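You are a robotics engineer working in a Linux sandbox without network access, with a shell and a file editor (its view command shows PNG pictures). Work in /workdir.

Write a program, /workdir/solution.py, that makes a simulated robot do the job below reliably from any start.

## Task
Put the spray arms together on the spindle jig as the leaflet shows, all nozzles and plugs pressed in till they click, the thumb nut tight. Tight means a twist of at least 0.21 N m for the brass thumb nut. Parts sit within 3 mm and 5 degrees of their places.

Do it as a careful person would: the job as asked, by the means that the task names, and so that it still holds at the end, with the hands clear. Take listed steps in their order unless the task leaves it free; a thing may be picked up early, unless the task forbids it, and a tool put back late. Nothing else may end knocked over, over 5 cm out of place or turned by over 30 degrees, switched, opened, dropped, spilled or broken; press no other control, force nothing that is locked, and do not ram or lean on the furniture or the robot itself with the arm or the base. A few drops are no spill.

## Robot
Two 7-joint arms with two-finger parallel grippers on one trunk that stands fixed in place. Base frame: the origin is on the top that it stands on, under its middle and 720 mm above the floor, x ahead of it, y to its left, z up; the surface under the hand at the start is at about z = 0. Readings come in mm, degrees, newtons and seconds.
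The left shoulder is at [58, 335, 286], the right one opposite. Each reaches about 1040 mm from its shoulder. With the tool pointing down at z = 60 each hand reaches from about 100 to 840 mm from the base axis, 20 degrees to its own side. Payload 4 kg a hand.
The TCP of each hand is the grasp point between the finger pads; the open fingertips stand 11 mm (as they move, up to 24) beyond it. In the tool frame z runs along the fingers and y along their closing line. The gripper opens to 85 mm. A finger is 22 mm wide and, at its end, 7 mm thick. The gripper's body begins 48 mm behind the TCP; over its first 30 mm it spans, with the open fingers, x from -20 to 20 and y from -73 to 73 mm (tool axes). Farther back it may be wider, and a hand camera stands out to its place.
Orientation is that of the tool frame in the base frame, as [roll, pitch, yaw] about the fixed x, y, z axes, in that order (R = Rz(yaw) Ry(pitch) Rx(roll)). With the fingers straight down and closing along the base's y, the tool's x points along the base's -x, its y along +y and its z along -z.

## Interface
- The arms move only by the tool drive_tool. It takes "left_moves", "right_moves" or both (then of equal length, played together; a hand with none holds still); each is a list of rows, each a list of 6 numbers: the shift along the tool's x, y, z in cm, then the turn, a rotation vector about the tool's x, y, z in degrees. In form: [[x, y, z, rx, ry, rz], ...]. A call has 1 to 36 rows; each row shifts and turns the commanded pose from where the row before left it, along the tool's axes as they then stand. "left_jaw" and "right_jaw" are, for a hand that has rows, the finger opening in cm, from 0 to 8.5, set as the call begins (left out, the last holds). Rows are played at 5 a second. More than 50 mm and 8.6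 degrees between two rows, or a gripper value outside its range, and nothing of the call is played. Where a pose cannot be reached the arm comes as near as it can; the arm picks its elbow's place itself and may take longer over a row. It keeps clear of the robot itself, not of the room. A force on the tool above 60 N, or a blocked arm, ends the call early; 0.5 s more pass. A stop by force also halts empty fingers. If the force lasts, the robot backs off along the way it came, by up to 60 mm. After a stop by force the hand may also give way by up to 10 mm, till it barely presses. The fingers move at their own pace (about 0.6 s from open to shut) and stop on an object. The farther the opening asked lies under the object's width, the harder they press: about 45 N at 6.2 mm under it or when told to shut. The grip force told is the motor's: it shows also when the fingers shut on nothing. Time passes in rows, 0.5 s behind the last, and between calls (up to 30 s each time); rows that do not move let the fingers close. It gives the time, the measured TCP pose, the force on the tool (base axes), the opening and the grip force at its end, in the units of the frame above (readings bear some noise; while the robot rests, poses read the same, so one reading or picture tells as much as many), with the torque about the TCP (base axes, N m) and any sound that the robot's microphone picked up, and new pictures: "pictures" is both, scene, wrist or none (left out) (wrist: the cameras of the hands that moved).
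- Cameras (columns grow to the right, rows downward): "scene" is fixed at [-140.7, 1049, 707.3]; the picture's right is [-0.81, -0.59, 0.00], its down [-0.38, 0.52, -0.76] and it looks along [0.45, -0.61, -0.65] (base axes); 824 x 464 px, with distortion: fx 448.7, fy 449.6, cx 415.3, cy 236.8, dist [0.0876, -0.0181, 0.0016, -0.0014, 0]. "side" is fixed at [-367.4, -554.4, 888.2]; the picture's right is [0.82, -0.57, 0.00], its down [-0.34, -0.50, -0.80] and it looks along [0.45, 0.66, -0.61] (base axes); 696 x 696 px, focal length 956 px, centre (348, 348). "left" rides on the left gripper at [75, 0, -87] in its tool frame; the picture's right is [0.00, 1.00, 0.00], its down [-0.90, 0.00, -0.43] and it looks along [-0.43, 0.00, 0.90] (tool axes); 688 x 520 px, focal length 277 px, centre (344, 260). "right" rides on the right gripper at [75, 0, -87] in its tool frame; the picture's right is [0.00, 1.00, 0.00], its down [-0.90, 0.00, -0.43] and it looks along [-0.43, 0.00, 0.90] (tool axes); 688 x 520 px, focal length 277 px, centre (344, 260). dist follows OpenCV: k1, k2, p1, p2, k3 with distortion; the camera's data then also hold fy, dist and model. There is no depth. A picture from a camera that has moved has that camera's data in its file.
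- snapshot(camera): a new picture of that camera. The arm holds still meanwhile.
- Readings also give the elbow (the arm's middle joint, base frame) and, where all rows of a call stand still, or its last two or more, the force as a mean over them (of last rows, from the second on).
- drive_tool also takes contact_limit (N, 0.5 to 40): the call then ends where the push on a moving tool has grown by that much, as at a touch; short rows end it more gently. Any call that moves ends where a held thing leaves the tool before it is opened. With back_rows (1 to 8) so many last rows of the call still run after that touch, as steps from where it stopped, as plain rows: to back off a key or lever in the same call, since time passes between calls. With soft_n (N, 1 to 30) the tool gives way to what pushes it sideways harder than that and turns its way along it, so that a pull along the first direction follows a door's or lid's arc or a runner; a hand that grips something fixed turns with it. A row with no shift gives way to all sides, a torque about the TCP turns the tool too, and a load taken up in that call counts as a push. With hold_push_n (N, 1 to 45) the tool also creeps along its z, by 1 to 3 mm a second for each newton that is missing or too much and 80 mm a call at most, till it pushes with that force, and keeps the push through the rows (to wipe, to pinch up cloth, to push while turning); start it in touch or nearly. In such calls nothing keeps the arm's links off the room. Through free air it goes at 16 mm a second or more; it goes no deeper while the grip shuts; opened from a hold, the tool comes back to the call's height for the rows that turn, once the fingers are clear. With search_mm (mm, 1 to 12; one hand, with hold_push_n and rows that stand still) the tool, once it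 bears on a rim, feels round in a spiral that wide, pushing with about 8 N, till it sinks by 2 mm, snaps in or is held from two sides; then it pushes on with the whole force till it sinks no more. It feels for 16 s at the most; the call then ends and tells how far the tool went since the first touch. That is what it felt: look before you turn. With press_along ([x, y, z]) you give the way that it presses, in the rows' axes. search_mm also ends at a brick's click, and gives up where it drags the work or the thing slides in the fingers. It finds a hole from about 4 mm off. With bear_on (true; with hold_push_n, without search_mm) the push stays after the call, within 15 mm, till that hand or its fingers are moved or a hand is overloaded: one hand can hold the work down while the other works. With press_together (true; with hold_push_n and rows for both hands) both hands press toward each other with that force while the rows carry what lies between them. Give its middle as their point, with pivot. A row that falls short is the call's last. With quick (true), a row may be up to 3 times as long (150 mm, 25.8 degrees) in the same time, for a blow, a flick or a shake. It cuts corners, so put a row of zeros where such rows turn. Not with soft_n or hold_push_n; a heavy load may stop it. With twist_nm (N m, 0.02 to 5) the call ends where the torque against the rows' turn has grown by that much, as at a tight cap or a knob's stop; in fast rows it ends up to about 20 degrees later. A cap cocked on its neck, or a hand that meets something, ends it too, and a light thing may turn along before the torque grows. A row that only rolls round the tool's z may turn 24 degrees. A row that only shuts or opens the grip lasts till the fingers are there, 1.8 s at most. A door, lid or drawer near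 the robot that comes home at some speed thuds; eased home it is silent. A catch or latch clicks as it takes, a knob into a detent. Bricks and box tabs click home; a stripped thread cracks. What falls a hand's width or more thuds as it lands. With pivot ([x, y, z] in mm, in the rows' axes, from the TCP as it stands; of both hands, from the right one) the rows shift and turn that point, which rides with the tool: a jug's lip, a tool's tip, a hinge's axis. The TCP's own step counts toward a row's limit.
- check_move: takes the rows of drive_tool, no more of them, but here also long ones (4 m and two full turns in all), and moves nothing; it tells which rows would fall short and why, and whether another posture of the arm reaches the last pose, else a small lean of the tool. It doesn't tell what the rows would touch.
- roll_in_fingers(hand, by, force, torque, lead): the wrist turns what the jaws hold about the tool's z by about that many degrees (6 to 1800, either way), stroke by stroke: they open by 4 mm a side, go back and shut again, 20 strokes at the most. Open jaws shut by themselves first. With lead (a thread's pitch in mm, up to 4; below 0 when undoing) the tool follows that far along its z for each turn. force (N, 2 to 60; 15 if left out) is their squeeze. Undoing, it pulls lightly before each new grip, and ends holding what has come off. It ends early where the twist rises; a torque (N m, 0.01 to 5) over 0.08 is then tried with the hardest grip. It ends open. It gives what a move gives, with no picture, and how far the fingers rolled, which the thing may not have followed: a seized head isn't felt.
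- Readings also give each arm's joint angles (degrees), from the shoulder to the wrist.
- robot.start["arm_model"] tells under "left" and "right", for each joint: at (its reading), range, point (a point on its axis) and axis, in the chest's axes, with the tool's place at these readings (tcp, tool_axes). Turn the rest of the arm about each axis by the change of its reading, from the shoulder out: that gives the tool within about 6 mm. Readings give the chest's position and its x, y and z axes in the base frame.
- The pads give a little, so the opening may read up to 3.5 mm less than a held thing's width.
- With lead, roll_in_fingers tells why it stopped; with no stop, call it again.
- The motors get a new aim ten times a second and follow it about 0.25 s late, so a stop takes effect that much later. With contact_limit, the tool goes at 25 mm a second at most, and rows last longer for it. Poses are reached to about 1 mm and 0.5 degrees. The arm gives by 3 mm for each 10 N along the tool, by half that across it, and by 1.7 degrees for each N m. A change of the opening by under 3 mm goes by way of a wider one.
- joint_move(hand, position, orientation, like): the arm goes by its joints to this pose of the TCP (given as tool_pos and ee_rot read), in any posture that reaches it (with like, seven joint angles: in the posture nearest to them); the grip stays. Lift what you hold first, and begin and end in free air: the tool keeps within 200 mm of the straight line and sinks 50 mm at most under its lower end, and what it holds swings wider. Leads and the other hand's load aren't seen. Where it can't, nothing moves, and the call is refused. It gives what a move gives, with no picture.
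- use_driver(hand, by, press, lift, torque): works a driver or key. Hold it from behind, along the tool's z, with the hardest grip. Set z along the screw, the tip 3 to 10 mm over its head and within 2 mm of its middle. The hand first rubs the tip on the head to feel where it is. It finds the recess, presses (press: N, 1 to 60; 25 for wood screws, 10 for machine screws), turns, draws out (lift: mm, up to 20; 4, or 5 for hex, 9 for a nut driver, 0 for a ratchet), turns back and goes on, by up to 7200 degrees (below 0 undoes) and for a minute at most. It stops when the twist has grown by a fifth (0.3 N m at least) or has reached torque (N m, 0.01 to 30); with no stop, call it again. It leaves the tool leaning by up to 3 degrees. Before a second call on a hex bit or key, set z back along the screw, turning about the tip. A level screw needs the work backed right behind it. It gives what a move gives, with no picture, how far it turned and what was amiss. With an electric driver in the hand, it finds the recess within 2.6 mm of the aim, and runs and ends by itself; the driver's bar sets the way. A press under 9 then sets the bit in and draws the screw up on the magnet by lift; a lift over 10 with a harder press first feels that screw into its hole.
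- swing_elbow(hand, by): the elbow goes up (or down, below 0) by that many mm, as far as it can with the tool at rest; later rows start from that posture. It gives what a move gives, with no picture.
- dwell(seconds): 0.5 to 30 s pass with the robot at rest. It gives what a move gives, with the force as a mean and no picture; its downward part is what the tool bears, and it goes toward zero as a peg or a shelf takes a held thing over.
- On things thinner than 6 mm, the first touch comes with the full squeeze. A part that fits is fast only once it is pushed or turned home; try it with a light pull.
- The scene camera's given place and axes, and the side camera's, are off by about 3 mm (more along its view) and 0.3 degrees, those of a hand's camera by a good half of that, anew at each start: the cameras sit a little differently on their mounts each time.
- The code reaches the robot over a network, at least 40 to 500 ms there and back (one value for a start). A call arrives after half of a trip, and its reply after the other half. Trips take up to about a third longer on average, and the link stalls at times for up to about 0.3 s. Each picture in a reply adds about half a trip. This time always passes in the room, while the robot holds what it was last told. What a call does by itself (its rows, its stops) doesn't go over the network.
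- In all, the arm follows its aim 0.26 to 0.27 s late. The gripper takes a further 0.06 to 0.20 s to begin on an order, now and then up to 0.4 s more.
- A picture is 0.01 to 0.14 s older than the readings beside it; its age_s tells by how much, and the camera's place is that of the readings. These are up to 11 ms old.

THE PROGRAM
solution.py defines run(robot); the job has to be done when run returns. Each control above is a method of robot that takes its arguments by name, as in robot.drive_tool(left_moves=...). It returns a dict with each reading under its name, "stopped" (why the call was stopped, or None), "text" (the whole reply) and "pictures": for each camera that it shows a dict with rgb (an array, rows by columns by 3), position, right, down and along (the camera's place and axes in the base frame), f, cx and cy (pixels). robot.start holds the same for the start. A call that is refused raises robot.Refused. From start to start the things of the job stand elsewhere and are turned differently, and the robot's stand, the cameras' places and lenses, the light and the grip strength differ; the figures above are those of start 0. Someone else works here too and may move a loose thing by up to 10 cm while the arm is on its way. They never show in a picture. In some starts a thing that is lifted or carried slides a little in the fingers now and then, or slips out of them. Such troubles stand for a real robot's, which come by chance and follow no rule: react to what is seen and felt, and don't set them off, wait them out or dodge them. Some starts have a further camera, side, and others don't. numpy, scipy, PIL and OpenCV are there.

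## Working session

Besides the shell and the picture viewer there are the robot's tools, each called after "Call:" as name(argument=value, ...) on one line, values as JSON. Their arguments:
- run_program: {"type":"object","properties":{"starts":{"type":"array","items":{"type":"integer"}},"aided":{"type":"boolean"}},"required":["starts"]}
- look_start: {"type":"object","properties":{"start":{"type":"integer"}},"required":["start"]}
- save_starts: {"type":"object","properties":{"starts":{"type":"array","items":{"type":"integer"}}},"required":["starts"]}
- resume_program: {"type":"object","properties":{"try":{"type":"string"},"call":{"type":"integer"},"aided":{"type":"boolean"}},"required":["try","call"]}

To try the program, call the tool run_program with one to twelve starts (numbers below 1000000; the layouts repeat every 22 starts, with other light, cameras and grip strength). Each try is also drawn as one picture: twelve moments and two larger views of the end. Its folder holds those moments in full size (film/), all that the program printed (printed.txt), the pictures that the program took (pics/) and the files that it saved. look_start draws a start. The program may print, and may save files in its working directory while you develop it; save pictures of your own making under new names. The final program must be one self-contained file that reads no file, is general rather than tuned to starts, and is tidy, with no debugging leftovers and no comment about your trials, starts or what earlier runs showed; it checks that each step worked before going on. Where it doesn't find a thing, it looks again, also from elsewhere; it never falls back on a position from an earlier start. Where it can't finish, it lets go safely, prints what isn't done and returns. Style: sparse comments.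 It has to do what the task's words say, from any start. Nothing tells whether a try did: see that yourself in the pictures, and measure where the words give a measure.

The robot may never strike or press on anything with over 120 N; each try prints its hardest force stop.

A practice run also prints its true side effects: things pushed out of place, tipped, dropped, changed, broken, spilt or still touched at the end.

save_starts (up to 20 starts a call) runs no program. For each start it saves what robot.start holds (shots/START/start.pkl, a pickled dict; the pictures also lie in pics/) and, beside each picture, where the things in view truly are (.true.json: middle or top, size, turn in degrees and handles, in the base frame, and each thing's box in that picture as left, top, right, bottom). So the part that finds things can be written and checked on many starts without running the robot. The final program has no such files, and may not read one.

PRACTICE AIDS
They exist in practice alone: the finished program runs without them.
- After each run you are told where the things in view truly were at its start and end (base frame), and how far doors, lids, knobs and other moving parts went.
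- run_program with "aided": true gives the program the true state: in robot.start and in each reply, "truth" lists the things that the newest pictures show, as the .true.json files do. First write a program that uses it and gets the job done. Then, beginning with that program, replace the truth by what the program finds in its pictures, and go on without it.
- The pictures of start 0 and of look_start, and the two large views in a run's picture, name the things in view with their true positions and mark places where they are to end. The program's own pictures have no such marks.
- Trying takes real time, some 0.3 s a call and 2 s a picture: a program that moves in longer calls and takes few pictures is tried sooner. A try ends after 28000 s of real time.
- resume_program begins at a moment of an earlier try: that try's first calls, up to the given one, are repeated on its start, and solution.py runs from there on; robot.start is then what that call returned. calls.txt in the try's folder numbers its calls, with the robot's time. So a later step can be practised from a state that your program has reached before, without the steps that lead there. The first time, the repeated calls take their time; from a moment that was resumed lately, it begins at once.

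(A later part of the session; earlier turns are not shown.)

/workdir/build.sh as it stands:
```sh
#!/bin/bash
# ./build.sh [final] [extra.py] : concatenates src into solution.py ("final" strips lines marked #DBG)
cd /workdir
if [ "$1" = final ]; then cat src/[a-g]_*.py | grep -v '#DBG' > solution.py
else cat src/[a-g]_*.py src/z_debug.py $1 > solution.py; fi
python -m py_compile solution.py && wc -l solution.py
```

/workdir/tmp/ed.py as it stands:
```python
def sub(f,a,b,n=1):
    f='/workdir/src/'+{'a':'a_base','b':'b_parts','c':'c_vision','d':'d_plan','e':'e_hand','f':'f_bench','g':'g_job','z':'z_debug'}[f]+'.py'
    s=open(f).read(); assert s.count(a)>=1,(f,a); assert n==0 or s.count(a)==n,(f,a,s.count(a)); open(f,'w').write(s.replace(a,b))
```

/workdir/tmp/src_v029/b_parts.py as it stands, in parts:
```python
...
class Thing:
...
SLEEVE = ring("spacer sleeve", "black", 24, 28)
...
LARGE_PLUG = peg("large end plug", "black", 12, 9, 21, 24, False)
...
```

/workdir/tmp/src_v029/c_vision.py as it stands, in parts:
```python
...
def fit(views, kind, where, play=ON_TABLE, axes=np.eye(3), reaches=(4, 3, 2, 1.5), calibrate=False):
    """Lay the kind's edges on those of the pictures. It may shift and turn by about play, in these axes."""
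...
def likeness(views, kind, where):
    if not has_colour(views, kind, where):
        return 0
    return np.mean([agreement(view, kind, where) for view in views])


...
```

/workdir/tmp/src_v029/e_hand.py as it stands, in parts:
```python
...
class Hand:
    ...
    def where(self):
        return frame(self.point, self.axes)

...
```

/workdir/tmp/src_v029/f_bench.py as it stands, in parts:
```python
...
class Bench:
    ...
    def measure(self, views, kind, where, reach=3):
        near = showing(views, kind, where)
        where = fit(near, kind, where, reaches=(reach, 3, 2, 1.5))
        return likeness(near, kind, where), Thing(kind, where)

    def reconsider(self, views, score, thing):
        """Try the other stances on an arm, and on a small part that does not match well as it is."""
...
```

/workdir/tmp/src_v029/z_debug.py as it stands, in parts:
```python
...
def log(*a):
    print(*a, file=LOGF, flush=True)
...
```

```bash
cd /workdir; p(){ sed -n "$2,$3p" runs/029_start$1/log.txt | cut -c1-170; echo; }; p 45 58 69; p 45 255 260;  p 46 108 124; p 50 293 304; p 44 336 374; p 53 486 495
```

```text
  97.9 drive moves=15 t_jaw=4.3 -> [465.7 630.7  73.6  -8.9  39.9   0. ] F [ 0.4  0.  -0.7] gap 43.6 J3 23   
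  look
   beside spacer sleeve [ 1.31 -2.03] [0 0 0 0]
   beside wash nozzle [-0.31  0.4 ] [0.81 0.81]
   confirm bearing bush [-0.56 -0.11] [0.7  0.73]
  103.0 drive moves=13 t_jaw=8.5 -> [438.8 606.8 148.3 -97.8  20.7   0. ] F [0.6 0.6 0. ] gap 85.2 J3 25   
  106.5 drive moves=14 t_jaw=8.5 -> [410.3 581.5 233.4 164.7  -0.   -0.3] F [ 0.3 -0.3 -0.9] gap 85.2 J3 7   
  look
  108.8 drive moves=6 t_jaw=8.5 -> [480.5 542.3 195.4 134.7  24.9   0.3] F [-0.5  0.3 -0.6] gap 85.2 J3 4   
  look
found spacer sleeve [414.7 598.7  -0. ] 0.55 1
TROUBLE the spacer sleeve was not where it had been seen

   confirm wash nozzle [0.04 0.27] [0.85 0.85]
  335.5 drive moves=2 -> [398.7 710.6  61.   98.6   0.2  -0.4] F [ 0.3 -0.8  0.6] gap 27.1 J3 -20   
  look
   beside large end plug [-0.31  0.73] [0.62 0.76 0.18 0.73]
   confirm wash nozzle [-0.1   0.11] [0.84 0.84]
  338.4 drive moves=6 t_jaw=8.5 -> [297.1 718.5 233.2 134.9  -0.1   0. ] F [ 0.6 -0.5  0.4] gap 85.0 J3 -15   

   beside wash nozzle [-0.61  0.28] [0.74 0.74]
   confirm wash nozzle [ 0.04 -0.03] [0 0]
  142.8 drive moves=5 t_jaw=8.5 -> [ 235.2  433.5  212.1 -149.7   36.7   -0.3] F [ 0.7 -0.2  0.5] gap 85.2 J3 13   
  look
  145.4 drive moves=9 t_jaw=8.5 -> [215.9 340.1 182.6 149.6  37.2   0.3] F [ 1.2 -1.3  0.6] gap 85.2 J3 -8   
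  look
  149.7 drive moves=13 t_jaw=8.5 -> [ 203.3  484.5  225.5 -120.1   37.4    0.2] F [-0.8  0.2  0.5] gap 85.2 J3 24   
  look
  153.2 drive moves=5 t_jaw=8.5 -> [146.4 531.9 262.2 -90.3  36.7   0.3] F [-0.7 -1.2  0.4] gap 85.2 J3 35   
  look
TROUBLE the wash nozzle was not where it had been seen
  156.7 drive moves=4 t_jaw=8.5 -> [ 161.8  590.1  233.  -104.7   25.    -0.2] F [-0.2 -0.8  0. ] gap 85.2 J3 31   
  look
  159.4 drive moves=9 t_jaw=8.5 -> [ 222.9  552.8  181.5 -165.5   37.2    0.3] F [ 0.2  0.1 -0.5] gap 85.2 J3 15   
  look
found wash nozzle [ 49.6 435.5   8. ] 0.82 0
plan wash nozzle [ 49.6  435.47   8.  ] room 7.0 [ 56.42 432.63  26.56 -22.63  44.    -0.  ] stance 0 relay

  434.8 drive moves=8 t_jaw=3.2 -> [ 285.5  683.7   78.  -124.2    0.2   -0. ] F [-0.3  0.2 -0.2] gap 31.6 J3 26   
  look
   confirm large end plug [-0.63 -0.25] [0.73 0.73 0.21 0.71]
  437.2 drive moves=2 -> [ 284.7  686.6   61.9 -122.4   -0.2    0.2] F [-0.8 -0.6  0.3] gap 31.6 J3 25   
  look
   confirm large end plug [-0.16 -0.29] [0.64 0.64 0.18 0.75]
  440.2 drive moves=5 t_jaw=8.5 -> [ 288.1  686.9  239.8 -149.9   11.9    0. ] F [-0.4 -0.6 -0.6] gap 85.2 J3 27   
  look
  443.8 drive moves=11 t_jaw=8.5 -> [312.2 658.1 192.1 135.   25.2   0.1] F [-0.1 -0.3  0. ] gap 85.2 J3 13   
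  look
found large end plug [283.8 685.2  -0. ] 0.81 1
TROUBLE the large end plug was not where it had been seen

  436.2 drive moves=5 limit=4 -> [ 427.8  640.4   40.  -132.7   -0.2    0.1] F [ 0.4  0.  -0.9] gap 31.7 J3 25   
  437.3 drive moves=2 limit=4 -> [ 428.1  640.3   35.5 -132.7   -0.2    0.1] F [ 0.4  1.  -0.2] gap 31.7 J3 25   
  438.7 drive moves=2 t_jaw=0.9 -> [ 428.7  641.2   35.7 -132.7   -0.2    0.1] F [-0.2  0.4 -0.1] gap 20.8 J3 25   
   held [-0.12 -0.17  0.67]
  440.2 drive moves=4 -> [ 429.1  641.    78.7 -132.7    0.2    0. ] F [ 0.8  0.  -0.6] gap 20.8 J3 27   
put large end plug [294.94 460.36  41.  ] room 7.0 [ 294.99  460.46   76.7  -120.09   -0.      0.  ]
  442.7 drive moves=7 -> [ 303.2  471.   103.5 -121.    -0.     0.2] F [0.7 0.6 0.1] gap 9.2 J3 34  stopped in row 7 (left hand): the held thing left the tool 
TROUBLE the large end plug slipped out of the fingers
  444.2 drive moves=2 t_jaw=3.0 -> [ 303.4  471.4  103.4 -121.    -0.     0.1] F [ 0.2  0.  -0.2] gap 30.4 J3 34   
  445.7 drive moves=4 -> [ 304.1  472.5  148.6 -121.1   -0.1    0.2] F [0.5 0.1 0.3] gap 30.4 J3 38   
  448.7 drive moves=8 t_jaw=8.5 -> [295.6 411.9 237.1 -90.3  36.8   0. ] F [ 0.3 -0.4  0.2] gap 85.2 J3 42   
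  look
  451.8 drive moves=9 t_jaw=8.5 -> [ 319.7  334.   217.8 -149.8   25.2   -0.1] F [ 0.2 -0.5 -0.7] gap 85.2 J3 24   
  look
  456.0 drive moves=15 t_jaw=8.5 -> [310.5 257.5 207.3 104.8  36.9   0.1] F [-0.9 -0.3 -0.5] gap 85.2 J3 -2   
  look
jig again [ 0.06 -0.2 ] [0. 0.] [0.77 0.78 0.78]
   inspect large end plug [-0.32 -0.07  6.72] 0 [np.float64(0.11), np.float64(0.27)]
   inspect large end plug [-0.01 -0.04  3.78] 0 [np.float64(0.14), np.float64(0.03)]
  460.4 drive moves=11 t_jaw=8.5 -> [231.5 591.5 194.2 120.2 -25.1  -0.4] F [-0.6  0.2  0.2] gap 85.2 J3 -1   
  look
  462.7 drive moves=6 t_jaw=8.5 -> [305.3 554.8 177.2  89.8 -12.2   0.4] F [-0.4 -0.7  0.8] gap 85.2 J3 -9   
  look
   spare large end plug [418.2 610.5   0. ] 0.31 1
  467.3 drive moves=13 t_jaw=8.5 -> [ 304.   573.2  201.6 -179.9   12.2    0.4] F [-0.1  0.6 -0.3] gap 85.2 J3 10   
  470.6 drive moves=13 t_jaw=8.5 -> [303.2 591.1 227.3 -89.9  36.9  -0.3] F [-0.3  0.   0.5] gap 85.2 J3 27   
  look
found large end plug [430.1 618.    0. ] 0.54 1
plan large end plug [430.12 617.97   0.  ] room 7.0 [ 430.12  617.97   35.02 -159.48    0.      0.  ] stance 1 
  475.7 drive moves=12 t_jaw=3.2 -> [ 430.5  617.    79.4 -159.4   -0.2   -0.1] F [-0.4  0.3  0. ] gap 31.5 J3 10   
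  look
   confirm large end plug [ 0.9  -1.08] [0.19 0.32 0.29 0.17]
  478.6 drive moves=5 t_jaw=8.5 -> [ 387.8  607.3  233.7 -164.9   -0.2   -0.2] F [0.9 0.3 0.2] gap 85.1 J3 11   
  look
  482.4 drive moves=13 t_jaw=8.5 -> [419.8 655.8 194.1 -74.9  25.3  -0.2] F [-1.1  0.6  1. ] gap 85.1 J3 25   
  look
found large end plug [422.4 610.3  10.5] 0.78 0
TROUBLE the large end plug was not where it had been seen
plan large end plug [422.4  610.26  10.5 ] room 7.0 [ 441.87  624.39   28.7  -144.03   32.      0.  ] stance 0 relay

  look
   beside thumb nut [-0.94  0.64] [0 0]
   confirm small end plug [-0.44  0.6 ] [0.84 0.84]
   beside small end plug [-0.67  0.29] [0.77 0.77]
  697.7 drive moves=5 t_jaw=8.5 -> [366.9 -14.1 219.4  75.  -12.5  -0.2] F [ 0.6 -0.3 -0.4] gap 85.3 J3 -24   
  look
  700.1 drive moves=5 t_jaw=8.5 -> [346.4 -97.8 198.5  60.2  12.3  -0.1] F [-0.3  0.   0.5] gap 85.3 J3 -18   
  look
found thumb nut [ 342.3 -102.4    0. ] 0.75 1
TROUBLE the thumb nut was not where it had been seen
```

```bash
cd /workdir/tmp; cat ed.py; cat > e3.py <<'E'
from ed import sub
sub('f','''                where = fit(views, thing.kind, thing.where, reaches=(5, 3, 2, 1.5))
                score = likeness(views, thing.kind, where)
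                rivals = [self.reconsider(views, score, Thing(thing.kind, where))]
                rivals += [self.measure(views, kind, where) for kind in (SLEEVE, LARGE_PLUG) if thing.kind.colour == "black"]
                log('   confirm' if thing is target else '   beside', thing.kind.name, (where - thing.where)[:2, 3], np.array([score] + [r[0] for r in rivals]))  #DBG
                if score < max(0.3, max(map(first, rivals)) - 0.1):
                    gone.append(thing)
                elif thing is target:
                    thing.where = where
''','''                where = fit(views, thing.kind, thing.where, reaches=(5, 3, 2, 1.5))
                score, seen = likeness(views, thing.kind, where), Thing(thing.kind, where)
                rivals = [(score + 0.1, seen), self.reconsider(views, score, seen)]
                rivals += [self.measure(views, kind, where) for kind in (SLEEVE, LARGE_PLUG) if thing.kind.colour == "black"]
                log('   confirm' if thing is target else '   beside', thing.kind.name, (where - thing.where)[:2, 3], np.array([score] + [r[0] for r in rivals[1:]]))  #DBG
                score, seen = max(rivals, key=first)
                if score < 0.4 or seen.kind is not thing.kind or seen.where[:, 2] @ where[:, 2] < 0.95:
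                    gone.append(thing)
                elif thing is target:
                    thing.where = seen.where
''')
E
python e3.py; cd ..; ./build.sh; rm -rf tmp/src_v030; cp -r src tmp/src_v030
```

```text
def sub(f,a,b,n=1):
    f='/workdir/src/'+{'a':'a_base','b':'b_parts','c':'c_vision','d':'d_plan','e':'e_hand','f':'f_bench','g':'g_job','z':'z_debug'}[f]+'.py'
    s=open(f).read(); assert s.count(a)>=1,(f,a); assert n==0 or s.count(a)==n,(f,a,s.count(a)); open(f,'w').write(s.replace(a,b))
1684 solution.py
```

Call:
run_program(starts=[56,57,58,59,60,61,62,63,64,65,66,70])

```text
start 56: the program ran to its end; ended at 964 s after 387 calls; force stops 0; side effects: none; picture: runs/030_start56/film.png
truly, at the start (base frame, mm): wash arm middle [339.0, 608.0, 9.0], turned -4.0 degrees; rinse arm middle [319.0, 169.0, 8.0], turned 3.0 degrees; bearing bush middle [593.0, 630.0, 6.0], turned -12.0 degrees; spacer sleeve middle [540.0, 640.0, 14.0], turned -55.0 degrees; thrust ring middle [582.0, 30.0, 5.0], turned -39.0 degrees; wash nozzle middle [231.0, 808.0, 12.0], turned 106.0 degrees; wash nozzle middle [345.0, 807.0, 12.0], turned -73.0 degrees; wash nozzle middle [67.0, 677.0, 12.0], turned 132.0 degrees; large end plug middle [414.0, 823.0, 12.0], turned -16.0 degrees; wash nozzle middle [126.0, 679.0, 12.0], turned -135.0 degrees; wash nozzle middle [622.0, 728.0, 12.0], turned 114.0 degrees; wash nozzle middle [123.0, 453.0, 12.0], turned 115.0 degrees; large end plug middle [426.0, 764.0, 12.0], turned -22.0 degrees; rinse nozzle middle [420.0, 113.0, 12.0], turned 88.0 degrees; small end plug middle [491.0, 75.0, 12.0], turned -26.0 degrees; small end plug middle [168.0, 66.0, 12.0], turned 135.0 degrees
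truly, at the end (base frame, mm): wash arm middle [345.0, 370.0, 41.0], turned 90.0 degrees; rinse arm middle [345.0, 370.0, 85.0], turned 0.0 degrees; spacer sleeve middle [344.0, 369.0, 64.0], turned -97.0 degrees; thrust ring middle [344.0, 369.0, 97.0], turned 53.0 degrees; wash nozzle middle [345.0, 420.0, 53.0], turned 98.0 degrees; wash nozzle middle [345.0, 449.0, 53.0], turned -94.0 degrees; wash nozzle middle [345.0, 291.0, 53.0], turned -9.0 degrees; large end plug middle [345.0, 510.0, 53.0], turned -5.0 degrees; wash nozzle middle [345.0, 262.0, 53.0], turned -175.0 degrees; wash nozzle middle [345.0, 478.0, 53.0], turned 131.0 degrees; wash nozzle middle [345.0, 320.0, 53.0], turned 43.0 degrees; large end plug middle [345.0, 230.0, 53.0], turned -24.0 degrees; rinse nozzle middle [430.0, 370.0, 96.0], turned 107.0 degrees; small end plug middle [225.0, 369.0, 96.0], turned 14.0 degrees; small end plug middle [465.0, 370.0, 96.0], turned -135.0 degrees; rinse nozzle middle [397.0, 370.0, 96.0], turned 45.0 degrees
the thumb nut was not where it had been seen
The spray arms are assembled and the thumb nut is tight.

start 57: the program ran to its end; ended at 944 s after 373 calls; force stops 0; side effects: none; picture: runs/030_start57/film.png
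truly, at the start (base frame, mm): wash arm middle [341.0, 500.0, 9.0], turned -7.0 degrees; rinse arm middle [351.0, 66.0, 8.0], turned -1.0 degrees; bearing bush middle [552.0, 670.0, 6.0], turned -21.0 degrees; spacer sleeve middle [383.0, 724.0, 14.0], turned -151.0 degrees; thrust ring middle [412.0, -61.0, 5.0], turned -66.0 degrees; wash nozzle middle [255.0, 694.0, 12.0], turned -49.0 degrees; wash nozzle middle [137.0, 247.0, 12.0], turned 68.0 degrees; wash nozzle middle [137.0, 345.0, 12.0], turned -101.0 degrees; large end plug middle [141.0, 722.0, 12.0], turned -64.0 degrees; wash nozzle middle [150.0, 670.0, 12.0], turned -1.0 degrees; wash nozzle middle [249.0, 744.0, 12.0], turned -85.0 degrees; wash nozzle middle [536.0, 524.0, 12.0], turned 177.0 degrees; large end plug middle [439.0, 659.0, 12.0], turned 115.0 degrees; rinse nozzle middle [165.0, 149.0, 12.0], turned 107.0 degrees; small end plug middle [126.0, 68.0, 12.0], turned -87.0 degrees; small end plug middle [175.0, 210.0, 12.0], turned 94.0 degrees
truly, at the end (base frame, mm): wash arm middle [345.0, 271.0, 41.0], turned -90.0 degrees; rinse arm middle [345.0, 271.0, 85.0], turned 180.0 degrees; bearing bush middle [346.0, 270.0, 26.0], turned -125.0 degrees; spacer sleeve middle [345.0, 270.0, 64.0], turned 131.0 degrees; thrust ring middle [345.0, 271.0, 97.0], turned 4.0 degrees; wash nozzle middle [345.0, 221.0, 53.0], turned -122.0 degrees; wash nozzle middle [345.0, 350.0, 53.0], turned 31.0 degrees; wash nozzle middle [345.0, 321.0, 53.0], turned -55.0 degrees; large end plug middle [344.0, 411.0, 53.0], turned -120.0 degrees; wash nozzle middle [345.0, 379.0, 53.0], turned -59.0 degrees; wash nozzle middle [346.0, 192.0, 53.0], turned -130.0 degrees; wash nozzle middle [346.0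, 163.0, 53.0], turned 167.0 degrees; large end plug middle [346.0, 131.0, 53.0], turned 108.0 degrees; rinse nozzle middle [260.0, 271.0, 96.0], turned 112.0 degrees; small end plug middle [465.0, 270.0, 96.0], turned -86.0 degrees; small end plug middle [225.0, 271.0, 96.0], turned 96.0 degrees
The spray arms are assembled and the thumb nut is tight.

start 58: the program ran to its end; ended at 849 s after 374 calls; force stops 0; side effects: none; picture: runs/030_start58/film.png
truly, at the start (base frame, mm): wash arm middle [329.0, 596.0, 9.0], turned -1.0 degrees; rinse arm middle [327.0, 141.0, 8.0], turned -7.0 degrees; bearing bush middle [157.0, 791.0, 6.0], turned -93.0 degrees; spacer sleeve middle [473.0, 816.0, 14.0], turned -179.0 degrees; thrust ring middle [395.0, -28.0, 5.0], turned -90.0 degrees; wash nozzle middle [158.0, 372.0, 12.0], turned 86.0 degrees; wash nozzle middle [579.0, 708.0, 12.0], turned -124.0 degrees; wash nozzle middle [631.0, 699.0, 12.0], turned -68.0 degrees; large end plug middle [468.0, 697.0, 12.0], turned 0.0 degrees; wash nozzle middle [142.0, 471.0, 12.0], turned 87.0 degrees; wash nozzle middle [180.0, 543.0, 12.0], turned 17.0 degrees; wash nozzle middle [177.0, 690.0, 12.0], turned 86.0 degrees; large end plug middle [75.0, 707.0, 12.0], turned 63.0 degrees; rinse nozzle middle [182.0, 304.0, 12.0], turned -120.0 degrees; small end plug middle [177.0, 210.0, 12.0], turned -53.0 degrees; small end plug middle [577.0, 50.0, 12.0], turned 28.0 degrees
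truly, at the end (base frame, mm): wash arm middle [345.0, 370.0, 41.0], turned 90.0 degrees; rinse arm middle [345.0, 370.0, 85.0], turned 0.0 degrees; bearing bush middle [345.0, 370.0, 26.0], turned -81.0 degrees; spacer sleeve middle [344.0, 370.0, 64.0], turned 178.0 degrees; thrust ring middle [344.0, 370.0, 97.0], turned 2.0 degrees; wash nozzle middle [345.0, 320.0, 53.0], turned 9.0 degrees; wash nozzle middle [344.0, 449.0, 53.0], turned -77.0 degrees; wash nozzle middle [344.0, 478.0, 53.0], turned -77.0 degrees; large end plug middle [344.0, 510.0, 53.0], turned -14.0 degrees; wash nozzle middle [345.0, 291.0, 53.0], turned 98.0 degrees; wash nozzle middle [345.0, 262.0, 53.0], turned 41.0 degrees; wash nozzle middle [345.0, 420.0, 53.0], turned -19.0 degrees; large end plug middle [345.0, 230.0, 53.0], turned -60.0 degrees; rinse nozzle middle [260.0, 370.0, 96.0], turned -109.0 degrees; small end plug middle [225.0, 370.0, 95.0], turned -56.0 degrees; small end plug middle [465.0, 370.0, 96.0], turned 96.0 degrees
The spray arms are assembled and the thumb nut is tight.

start 59: the program ran to its end; ended at 898 s after 389 calls; force stops 0; side effects: none; picture: runs/030_start59/film.png
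truly, at the start (base frame, mm): wash arm middle [328.0, 476.0, 9.0], turned -1.0 degrees; rinse arm middle [332.0, 37.0, 8.0], turned -1.0 degrees; bearing bush middle [494.0, 581.0, 6.0], turned -53.0 degrees; spacer sleeve middle [361.0, 702.0, 14.0], turned 129.0 degrees; thrust ring middle [391.0, -41.0, 5.0], turned 179.0 degrees; wash nozzle middle [175.0, 609.0, 12.0], turned 99.0 degrees; wash nozzle middle [297.0, 713.0, 12.0], turned 125.0 degrees; wash nozzle middle [406.0, 717.0, 12.0], turned -126.0 degrees; large end plug middle [438.0, 559.0, 12.0], turned -169.0 degrees; wash nozzle middle [118.0, 461.0, 12.0], turned 20.0 degrees; wash nozzle middle [132.0, 631.0, 12.0], turned -121.0 degrees; wash nozzle middle [409.0, 675.0, 12.0], turned -178.0 degrees; large end plug middle [65.0, 570.0, 12.0], turned 79.0 degrees; rinse nozzle middle [148.0, 113.0, 12.0], turned 51.0 degrees; small end plug middle [543.0, -56.0, 12.0], turned -27.0 degrees; small end plug middle [90.0, 56.0, 12.0], turned -119.0 degrees
truly, at the end (base frame, mm): wash arm middle [345.0, 271.0, 41.0], turned -90.0 degrees; rinse arm middle [346.0, 270.0, 85.0], turned 0.0 degrees; bearing bush middle [345.0, 270.0, 26.0], turned -106.0 degrees; spacer sleeve middle [345.0, 269.0, 64.0], turned 83.0 degrees; thrust ring middle [345.0, 270.0, 97.0], turned -113.0 degrees; wash nozzle middle [345.0, 350.0, 53.0], turned -13.0 degrees; wash nozzle middle [345.0, 221.0, 53.0], turned -3.0 degrees; wash nozzle middle [344.0, 163.0, 53.0], turned 172.0 degrees; large end plug middle [344.0, 131.0, 53.0], turned -177.0 degrees; wash nozzle middle [345.0, 321.0, 53.0], turned 38.0 degrees; wash nozzle middle [346.0, 379.0, 53.0], turned -122.0 degrees; wash nozzle middle [345.0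, 192.0, 53.0], turned 111.0 degrees; large end plug middle [346.0, 411.0, 53.0], turned 81.0 degrees; rinse nozzle middle [294.0, 270.0, 96.0], turned 104.0 degrees; small end plug middle [466.0, 271.0, 96.0], turned 31.0 degrees; small end plug middle [226.0, 270.0, 96.0], turned -153.0 degrees
the small end plug was not where it had been seen
The spray arms are assembled and the thumb nut is tight.

start 60: the program ran to its end; ended at 984 s after 450 calls; force stops 0; side effects: none; picture: runs/030_start60/film.png
truly, at the start (base frame, mm): wash arm middle [350.0, 592.0, 9.0], turned -2.0 degrees; rinse arm middle [353.0, 155.0, 8.0], turned 5.0 degrees; bearing bush middle [448.0, 732.0, 6.0], turned 135.0 degrees; spacer sleeve middle [438.0, 661.0, 14.0], turned 103.0 degrees; thrust ring middle [477.0, 81.0, 5.0], turned 87.0 degrees; wash nozzle middle [482.0, 680.0, 12.0], turned 12.0 degrees; wash nozzle middle [499.0, 812.0, 12.0], turned -110.0 degrees; wash nozzle middle [402.0, 826.0, 12.0], turned -92.0 degrees; large end plug middle [117.0, 748.0, 12.0], turned -133.0 degrees; wash nozzle middle [567.0, 697.0, 12.0], turned 48.0 degrees; wash nozzle middle [351.0, 835.0, 12.0], turned 98.0 degrees; wash nozzle middle [87.0, 510.0, 12.0], turned -11.0 degrees; large end plug middle [153.0, 624.0, 12.0], turned -140.0 degrees; rinse nozzle middle [171.0, 303.0, 12.0], turned -120.0 degrees; small end plug middle [160.0, 13.0, 12.0], turned -4.0 degrees; small end plug middle [139.0, 355.0, 12.0], turned 179.0 degrees
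truly, at the end (base frame, mm): wash arm middle [345.0, 370.0, 41.0], turned 90.0 degrees; rinse arm middle [345.0, 370.0, 85.0], turned -180.0 degrees; bearing bush middle [345.0, 371.0, 26.0], turned 135.0 degrees; spacer sleeve middle [346.0, 370.0, 64.0], turned 57.0 degrees; thrust ring middle [345.0, 371.0, 97.0], turned 142.0 degrees; wash nozzle middle [345.0, 320.0, 53.0], turned -34.0 degrees; wash nozzle middle [346.0, 478.0, 53.0], turned -142.0 degrees; wash nozzle middle [346.0, 420.0, 53.0], turned -138.0 degrees; large end plug middle [346.0, 509.0, 53.0], turned 158.0 degrees; wash nozzle middle [346.0, 448.0, 53.0], turned 67.0 degrees; wash nozzle middle [345.0, 262.0, 53.0], turned 56.0 degrees; wash nozzle middle [345.0, 291.0, 53.0], turned 81.0 degrees; large end plug middle [345.0, 230.0, 53.0], turned -143.0 degrees; rinse nozzle middle [260.0, 369.0, 96.0], turned -112.0 degrees; small end plug middle [225.0, 369.0, 96.0], turned -14.0 degrees; small end plug middle [465.0, 370.0, 96.0], turned -135.0 degrees
the wash nozzle slipped out of the fingers
The spray arms are assembled and the thumb nut is tight.

start 61: the program ran to its end; ended at 799 s after 376 calls; force stops 0; side effects: none; picture: runs/030_start61/film.png
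truly, at the start (base frame, mm): wash arm middle [350.0, 592.0, 9.0], turned -2.0 degrees; rinse arm middle [348.0, 140.0, 8.0], turned -4.0 degrees; bearing bush middle [455.0, 725.0, 6.0], turned -134.0 degrees; spacer sleeve middle [150.0, 562.0, 14.0], turned -79.0 degrees; thrust ring middle [450.0, 21.0, 5.0], turned 112.0 degrees; wash nozzle middle [350.0, 825.0, 12.0], turned 89.0 degrees; wash nozzle middle [87.0, 576.0, 12.0], turned -106.0 degrees; wash nozzle middle [475.0, 788.0, 12.0], turned -167.0 degrees; large end plug middle [83.0, 755.0, 12.0], turned -45.0 degrees; wash nozzle middle [583.0, 672.0, 12.0], turned 84.0 degrees; wash nozzle middle [301.0, 786.0, 12.0], turned 37.0 degrees; wash nozzle middle [234.0, 802.0, 12.0], turned -41.0 degrees; large end plug middle [176.0, 456.0, 12.0], turned 91.0 degrees; rinse nozzle middle [134.0, 154.0, 12.0], turned 166.0 degrees; small end plug middle [173.0, 314.0, 12.0], turned 143.0 degrees; small end plug middle [92.0, 35.0, 12.0], turned 69.0 degrees
truly, at the end (base frame, mm): wash arm middle [345.0, 370.0, 41.0], turned 90.0 degrees; rinse arm middle [346.0, 370.0, 85.0], turned 0.0 degrees; bearing bush middle [345.0, 370.0, 26.0], turned 119.0 degrees; spacer sleeve middle [345.0, 370.0, 64.0], turned -125.0 degrees; thrust ring middle [345.0, 370.0, 97.0], turned 144.0 degrees; wash nozzle middle [346.0, 420.0, 53.0], turned 100.0 degrees; wash nozzle middle [345.0, 320.0, 53.0], turned -138.0 degrees; wash nozzle middle [346.0, 449.0, 53.0], turned 166.0 degrees; large end plug middle [346.0, 510.0, 53.0], turned -104.0 degrees; wash nozzle middle [346.0, 478.0, 53.0], turned 35.0 degrees; wash nozzle middle [345.0, 262.0, 53.0], turned 26.0 degrees; wash nozzle middle [345.0, 291.0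, 53.0], turned -168.0 degrees; large end plug middle [345.0, 230.0, 53.0], turned 110.0 degrees; rinse nozzle middle [261.0, 370.0, 96.0], turned 179.0 degrees; small end plug middle [225.0, 370.0, 96.0], turned 153.0 degrees; small end plug middle [466.0, 371.0, 96.0], turned -165.0 degrees
The spray arms are assembled and the thumb nut is tight.

start 62: the program ran to its end; ended at 1061 s after 443 calls; force stops 0; side effects: none; picture: runs/030_start62/film.png
truly, at the start (base frame, mm): wash arm middle [225.0, 547.0, 9.0], turned 3.0 degrees; rinse arm middle [288.0, 117.0, 8.0], turned -3.0 degrees; bearing bush middle [482.0, 737.0, 6.0], turned -60.0 degrees; spacer sleeve middle [532.0, 573.0, 14.0], turned 25.0 degrees; thrust ring middle [521.0, 26.0, 5.0], turned 151.0 degrees; wash nozzle middle [582.0, 563.0, 12.0], turned -170.0 degrees; wash nozzle middle [83.0, 722.0, 12.0], turned -161.0 degrees; wash nozzle middle [391.0, 622.0, 12.0], turned -84.0 degrees; large end plug middle [427.0, 687.0, 12.0], turned -8.0 degrees; wash nozzle middle [392.0, 757.0, 12.0], turned 126.0 degrees; wash nozzle middle [106.0, 647.0, 12.0], turned 113.0 degrees; wash nozzle middle [157.0, 774.0, 12.0], turned 87.0 degrees; large end plug middle [309.0, 755.0, 12.0], turned 104.0 degrees; rinse nozzle middle [472.0, -40.0, 12.0], turned -147.0 degrees; small end plug middle [236.0, 61.0, 12.0], turned -96.0 degrees; small end plug middle [108.0, 93.0, 12.0], turned 160.0 degrees
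truly, at the end (base frame, mm): wash arm middle [295.0, 320.0, 41.0], turned 90.0 degrees; rinse arm middle [295.0, 320.0, 85.0], turned 0.0 degrees; bearing bush middle [296.0, 320.0, 26.0], turned -32.0 degrees; spacer sleeve middle [295.0, 320.0, 64.0], turned -48.0 degrees; thrust ring middle [295.0, 320.0, 97.0], turned -132.0 degrees; wash nozzle middle [296.0, 399.0, 53.0], turned 175.0 degrees; wash nozzle middle [295.0, 241.0, 53.0], turned 71.0 degrees; wash nozzle middle [296.0, 428.0, 53.0], turned -72.0 degrees; large end plug middle [295.0, 180.0, 53.0], turned -112.0 degrees; wash nozzle middle [295.0, 370.0, 53.0], turned 122.0 degrees; wash nozzle middle [295.0, 270.0, 53.0], turned -31.0 degrees; wash nozzle middle [295.0, 212.0, 53.0], turned 20.0 degrees; large end plug middle [296.0, 460.0, 53.0], turned 109.0 degrees; rinse nozzle middle [210.0, 320.0, 96.0], turned -173.0 degrees; small end plug middle [175.0, 319.0, 96.0], turned -28.0 degrees; small end plug middle [415.0, 320.0, 96.0], turned -163.0 degrees
the wash nozzle slipped out of the fingers
the rinse nozzle was not where it had been seen
the small end plug was not where it had been seen
The spray arms are assembled and the thumb nut is tight.

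start 63: the program ran to its end; ended at 939 s after 425 calls; force stops 1, the hardest at 60 N; side effects: none; picture: runs/030_start63/film.png
truly, at the start (base frame, mm): wash arm middle [258.0, 561.0, 9.0], turned -1.0 degrees; rinse arm middle [350.0, 102.0, 8.0], turned 2.0 degrees; bearing bush middle [654.0, 710.0, 6.0], turned 69.0 degrees; spacer sleeve middle [472.0, 764.0, 14.0], turned 80.0 degrees; thrust ring middle [75.0, 74.0, 5.0], turned -108.0 degrees; wash nozzle middle [181.0, 717.0, 12.0], turned 16.0 degrees; wash nozzle middle [428.0, 765.0, 12.0], turned 109.0 degrees; wash nozzle middle [155.0, 644.0, 12.0], turned -142.0 degrees; large end plug middle [541.0, 651.0, 12.0], turned 107.0 degrees; wash nozzle middle [481.0, 683.0, 12.0], turned 83.0 degrees; wash nozzle middle [230.0, 766.0, 12.0], turned 64.0 degrees; wash nozzle middle [608.0, 571.0, 12.0], turned -15.0 degrees; large end plug middle [486.0, 581.0, 12.0], turned -157.0 degrees; rinse nozzle middle [108.0, 250.0, 12.0], turned 75.0 degrees; small end plug middle [468.0, -23.0, 12.0], turned 1.0 degrees; small end plug middle [76.0, 180.0, 12.0], turned 40.0 degrees
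truly, at the end (base frame, mm): wash arm middle [341.0, 334.0, 41.0], turned -91.0 degrees; rinse arm middle [341.0, 333.0, 85.0], turned 179.0 degrees; spacer sleeve middle [340.0, 334.0, 64.0], turned -5.0 degrees; thrust ring middle [340.0, 334.0, 97.0], turned -140.0 degrees; wash nozzle middle [340.0, 284.0, 53.0], turned 15.0 degrees; wash nozzle middle [342.0, 442.0, 53.0], turned 72.0 degrees; wash nozzle middle [341.0, 384.0, 53.0], turned -142.0 degrees; large end plug middle [339.0, 194.0, 53.0], turned 29.0 degrees; wash nozzle middle [339.0, 255.0, 53.0], turned 76.0 degrees; wash nozzle middle [342.0, 413.0, 53.0], turned -6.0 degrees; wash nozzle middle [339.0, 226.0, 53.0], turned -20.0 degrees; large end plug middle [342.0, 474.0, 53.0], turned -143.0 degrees; rinse nozzle middle [257.0, 335.0, 96.0], turned 72.0 degrees; small end plug middle [461.0, 331.0, 96.0], turned 80.0 degrees; small end plug middle [221.0, 335.0, 96.0], turned 70.0 degrees; rinse nozzle middle [426.0, 332.0, 96.0], turned 100.0 degrees
the rinse arm does not go down the spindle
the rinse arm was not where it had been seen
The spray arms are assembled and the thumb nut is tight.

start 64: the program ran to its end; ended at 988 s after 440 calls; force stops 0; side effects: none; picture: runs/030_start64/film.png
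truly, at the start (base frame, mm): wash arm middle [299.0, 627.0, 9.0], turned 0.0 degrees; rinse arm middle [294.0, 219.0, 8.0], turned 2.0 degrees; bearing bush middle [205.0, 852.0, 6.0], turned -108.0 degrees; spacer sleeve middle [396.0, 755.0, 14.0], turned -42.0 degrees; thrust ring middle [491.0, 107.0, 5.0], turned -78.0 degrees; wash nozzle middle [470.0, 879.0, 12.0], turned 27.0 degrees; wash nozzle middle [159.0, 835.0, 12.0], turned 158.0 degrees; wash nozzle middle [510.0, 703.0, 12.0], turned -65.0 degrees; large end plug middle [462.0, 769.0, 12.0], turned 72.0 degrees; wash nozzle middle [47.0, 739.0, 12.0], turned -88.0 degrees; wash nozzle middle [103.0, 560.0, 12.0], turned -76.0 degrees; wash nozzle middle [425.0, 833.0, 12.0], turned 108.0 degrees; large end plug middle [36.0, 623.0, 12.0], turned -141.0 degrees; rinse nozzle middle [22.0, 81.0, 12.0], turned 88.0 degrees; small end plug middle [495.0, 43.0, 12.0], turned -49.0 degrees; small end plug middle [58.0, 104.0, 12.0], turned -110.0 degrees
truly, at the end (base frame, mm): wash arm middle [295.0, 421.0, 41.0], turned 90.0 degrees; rinse arm middle [295.0, 420.0, 85.0], turned 0.0 degrees; bearing bush middle [295.0, 421.0, 26.0], turned -13.0 degrees; spacer sleeve middle [295.0, 420.0, 64.0], turned -85.0 degrees; thrust ring middle [295.0, 421.0, 97.0], turned -75.0 degrees; wash nozzle middle [296.0, 371.0, 53.0], turned -67.0 degrees; wash nozzle middle [295.0, 500.0, 53.0], turned 85.0 degrees; wash nozzle middle [295.0, 529.0, 53.0], turned -45.0 degrees; large end plug middle [296.0, 281.0, 53.0], turned -29.0 degrees; wash nozzle middle [295.0, 471.0, 53.0], turned -129.0 degrees; wash nozzle middle [296.0, 342.0, 53.0], turned -133.0 degrees; wash nozzle middle [296.0, 313.0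, 53.0], turned 5.0 degrees; large end plug middle [295.0, 561.0, 53.0], turned 153.0 degrees; rinse nozzle middle [243.0, 420.0, 95.0], turned 175.0 degrees; small end plug middle [175.0, 421.0, 95.0], turned 41.0 degrees; small end plug middle [414.0, 419.0, 96.0], turned -88.0 degrees
the rinse nozzle slipped out of the fingers
the small end plug was not where it had been seen
the small end plug was not where it had been seen
The spray arms are assembled and the thumb nut is tight.

start 65: the program ran to its end; ended at 1104 s after 488 calls; force stops 0; side effects: none; picture: runs/030_start65/film.png
truly, at the start (base frame, mm): wash arm middle [288.0, 542.0, 9.0], turned -1.0 degrees; rinse arm middle [275.0, 85.0, 8.0], turned -2.0 degrees; bearing bush middle [384.0, 644.0, 6.0], turned 65.0 degrees; spacer sleeve middle [467.0, 771.0, 14.0], turned 104.0 degrees; thrust ring middle [492.0, 63.0, 5.0], turned -70.0 degrees; wash nozzle middle [-18.0, 427.0, 12.0], turned 110.0 degrees; wash nozzle middle [98.0, 581.0, 12.0], turned 100.0 degrees; wash nozzle middle [279.0, 761.0, 12.0], turned 70.0 degrees; large end plug middle [389.0, 749.0, 12.0], turned -28.0 degrees; wash nozzle middle [247.0, 706.0, 16.0], turned 0.0 degrees; wash nozzle middle [101.0, 510.0, 12.0], turned -106.0 degrees; wash nozzle middle [603.0, 698.0, 12.0], turned -164.0 degrees; large end plug middle [531.0, 646.0, 12.0], turned 25.0 degrees; rinse nozzle middle [131.0, 228.0, 12.0], turned -69.0 degrees; small end plug middle [78.0, 247.0, 12.0], turned -29.0 degrees; small end plug middle [-26.0, 138.0, 12.0], turned 142.0 degrees
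truly, at the end (base frame, mm): wash arm middle [295.0, 320.0, 41.0], turned -90.0 degrees; rinse arm middle [295.0, 320.0, 85.0], turned 0.0 degrees; bearing bush middle [295.0, 321.0, 26.0], turned -3.0 degrees; spacer sleeve middle [295.0, 320.0, 64.0], turned 113.0 degrees; thrust ring middle [295.0, 320.0, 97.0], turned -88.0 degrees; wash nozzle middle [295.0, 370.0, 53.0], turned 49.0 degrees; wash nozzle middle [295.0, 399.0, 53.0], turned 120.0 degrees; wash nozzle middle [295.0, 241.0, 53.0], turned 14.0 degrees; large end plug middle [295.0, 460.0, 53.0], turned -76.0 degrees; wash nozzle middle [295.0, 428.0, 53.0], turned 164.0 degrees; wash nozzle middle [295.0, 270.0, 53.0], turned -166.0 degrees; wash nozzle middle [295.0, 212.0, 53.0], turned -132.0 degrees; large end plug middle [296.0, 180.0, 53.0], turned -24.0 degrees; rinse nozzle middle [244.0, 320.0, 96.0], turned -37.0 degrees; small end plug middle [176.0, 320.0, 96.0], turned -29.0 degrees; small end plug middle [416.0, 321.0, 96.0], turned -79.0 degrees
the bearing bush slipped out of the fingers
the wash nozzle slipped out of the fingers
the rinse arm slipped out of the fingers
The spray arms are assembled and the thumb nut is tight.

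start 66: the program ran to its end; ended at 998 s after 413 calls; force stops 0; side effects: none; picture: runs/030_start66/film.png
truly, at the start (base frame, mm): wash arm middle [205.0, 538.0, 9.0], turned 4.0 degrees; rinse arm middle [298.0, 86.0, 8.0], turned -8.0 degrees; bearing bush middle [541.0, 581.0, 6.0], turned -140.0 degrees; spacer sleeve middle [609.0, 636.0, 14.0], turned -97.0 degrees; thrust ring middle [385.0, 10.0, 5.0], turned 40.0 degrees; wash nozzle middle [49.0, 638.0, 12.0], turned -171.0 degrees; wash nozzle middle [478.0, 579.0, 12.0], turned 77.0 degrees; wash nozzle middle [537.0, 737.0, 12.0], turned 3.0 degrees; large end plug middle [429.0, 641.0, 12.0], turned -106.0 degrees; wash nozzle middle [118.0, 695.0, 12.0], turned -39.0 degrees; wash nozzle middle [77.0, 744.0, 12.0], turned 91.0 degrees; wash nozzle middle [306.0, 774.0, 12.0], turned 154.0 degrees; large end plug middle [372.0, 741.0, 12.0], turned 174.0 degrees; rinse nozzle middle [343.0, -10.0, 12.0], turned 90.0 degrees; small end plug middle [73.0, -42.0, 12.0], turned 66.0 degrees; small end plug middle [479.0, 47.0, 12.0], turned -89.0 degrees
truly, at the end (base frame, mm): wash arm middle [295.0, 320.0, 41.0], turned 90.0 degrees; rinse arm middle [294.0, 320.0, 85.0], turned 0.0 degrees; bearing bush middle [295.0, 320.0, 26.0], turned 175.0 degrees; spacer sleeve middle [295.0, 319.0, 64.0], turned 146.0 degrees; thrust ring middle [295.0, 321.0, 97.0], turned 120.0 degrees; wash nozzle middle [294.0, 428.0, 53.0], turned 171.0 degrees; wash nozzle middle [296.0, 212.0, 53.0], turned 65.0 degrees; wash nozzle middle [295.0, 399.0, 53.0], turned 155.0 degrees; large end plug middle [294.0, 460.0, 53.0], turned -105.0 degrees; wash nozzle middle [295.0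, 241.0, 53.0], turned -91.0 degrees; wash nozzle middle [295.0, 270.0, 53.0], turned -122.0 degrees; wash nozzle middle [295.0, 370.0, 53.0], turned 125.0 degrees; large end plug middle [296.0, 180.0, 53.0], turned 77.0 degrees; rinse nozzle middle [346.0, 320.0, 96.0], turned 96.0 degrees; small end plug middle [174.0, 319.0, 96.0], turned 105.0 degrees; small end plug middle [415.0, 320.0, 96.0], turned -34.0 degrees
the wash nozzle was not where it had been seen
the thumb nut was not where it had been seen
The spray arms are assembled and the thumb nut is tight.

start 70: the program ran to its end; ended at 870 s after 384 calls; force stops 0; side effects: none; picture: runs/030_start70/film.png
truly, at the start (base frame, mm): wash arm middle [364.0, 497.0, 9.0], turned 2.0 degrees; rinse arm middle [342.0, 56.0, 8.0], turned -2.0 degrees; bearing bush middle [435.0, 574.0, 6.0], turned -75.0 degrees; spacer sleeve middle [308.0, 687.0, 14.0], turned -162.0 degrees; thrust ring middle [134.0, 14.0, 5.0], turned 34.0 degrees; wash nozzle middle [46.0, 589.0, 12.0], turned -94.0 degrees; wash nozzle middle [519.0, 552.0, 12.0], turned 102.0 degrees; wash nozzle middle [81.0, 445.0, 12.0], turned -40.0 degrees; large end plug middle [125.0, 710.0, 12.0], turned -130.0 degrees; wash nozzle middle [174.0, 377.0, 12.0], turned -112.0 degrees; wash nozzle middle [429.0, 693.0, 12.0], turned -3.0 degrees; wash nozzle middle [505.0, 601.0, 12.0], turned -60.0 degrees; large end plug middle [576.0, 537.0, 12.0], turned -142.0 degrees; rinse nozzle middle [184.0, 75.0, 12.0], turned 79.0 degrees; small end plug middle [79.0, -54.0, 12.0], turned 27.0 degrees; small end plug middle [398.0, 4.0, 12.0], turned -165.0 degrees
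truly, at the end (base frame, mm): wash arm middle [345.0, 270.0, 41.0], turned -90.0 degrees; rinse arm middle [345.0, 270.0, 85.0], turned 0.0 degrees; bearing bush middle [345.0, 269.0, 26.0], turned -62.0 degrees; spacer sleeve middle [345.0, 271.0, 64.0], turned 65.0 degrees; thrust ring middle [346.0, 270.0, 97.0], turned 50.0 degrees; wash nozzle middle [346.0, 378.0, 53.0], turned -74.0 degrees; wash nozzle middle [345.0, 220.0, 53.0], turned 11.0 degrees; wash nozzle middle [346.0, 320.0, 53.0], turned -36.0 degrees; large end plug middle [346.0, 410.0, 53.0], turned -132.0 degrees; wash nozzle middle [346.0, 349.0, 53.0], turned 167.0 degrees; wash nozzle middle [345.0, 191.0, 53.0], turned -48.0 degrees; wash nozzle middle [345.0, 162.0, 53.0], turned -123.0 degrees; large end plug middle [344.0, 130.0, 53.0], turned 141.0 degrees; rinse nozzle middle [260.0, 270.0, 96.0], turned 69.0 degrees; small end plug middle [225.0, 270.0, 95.0], turned 19.0 degrees; small end plug middle [466.0, 271.0, 96.0], turned -108.0 degrees
the thumb nut was not where it had been seen
The spray arms are assembled and the thumb nut is tight.
```

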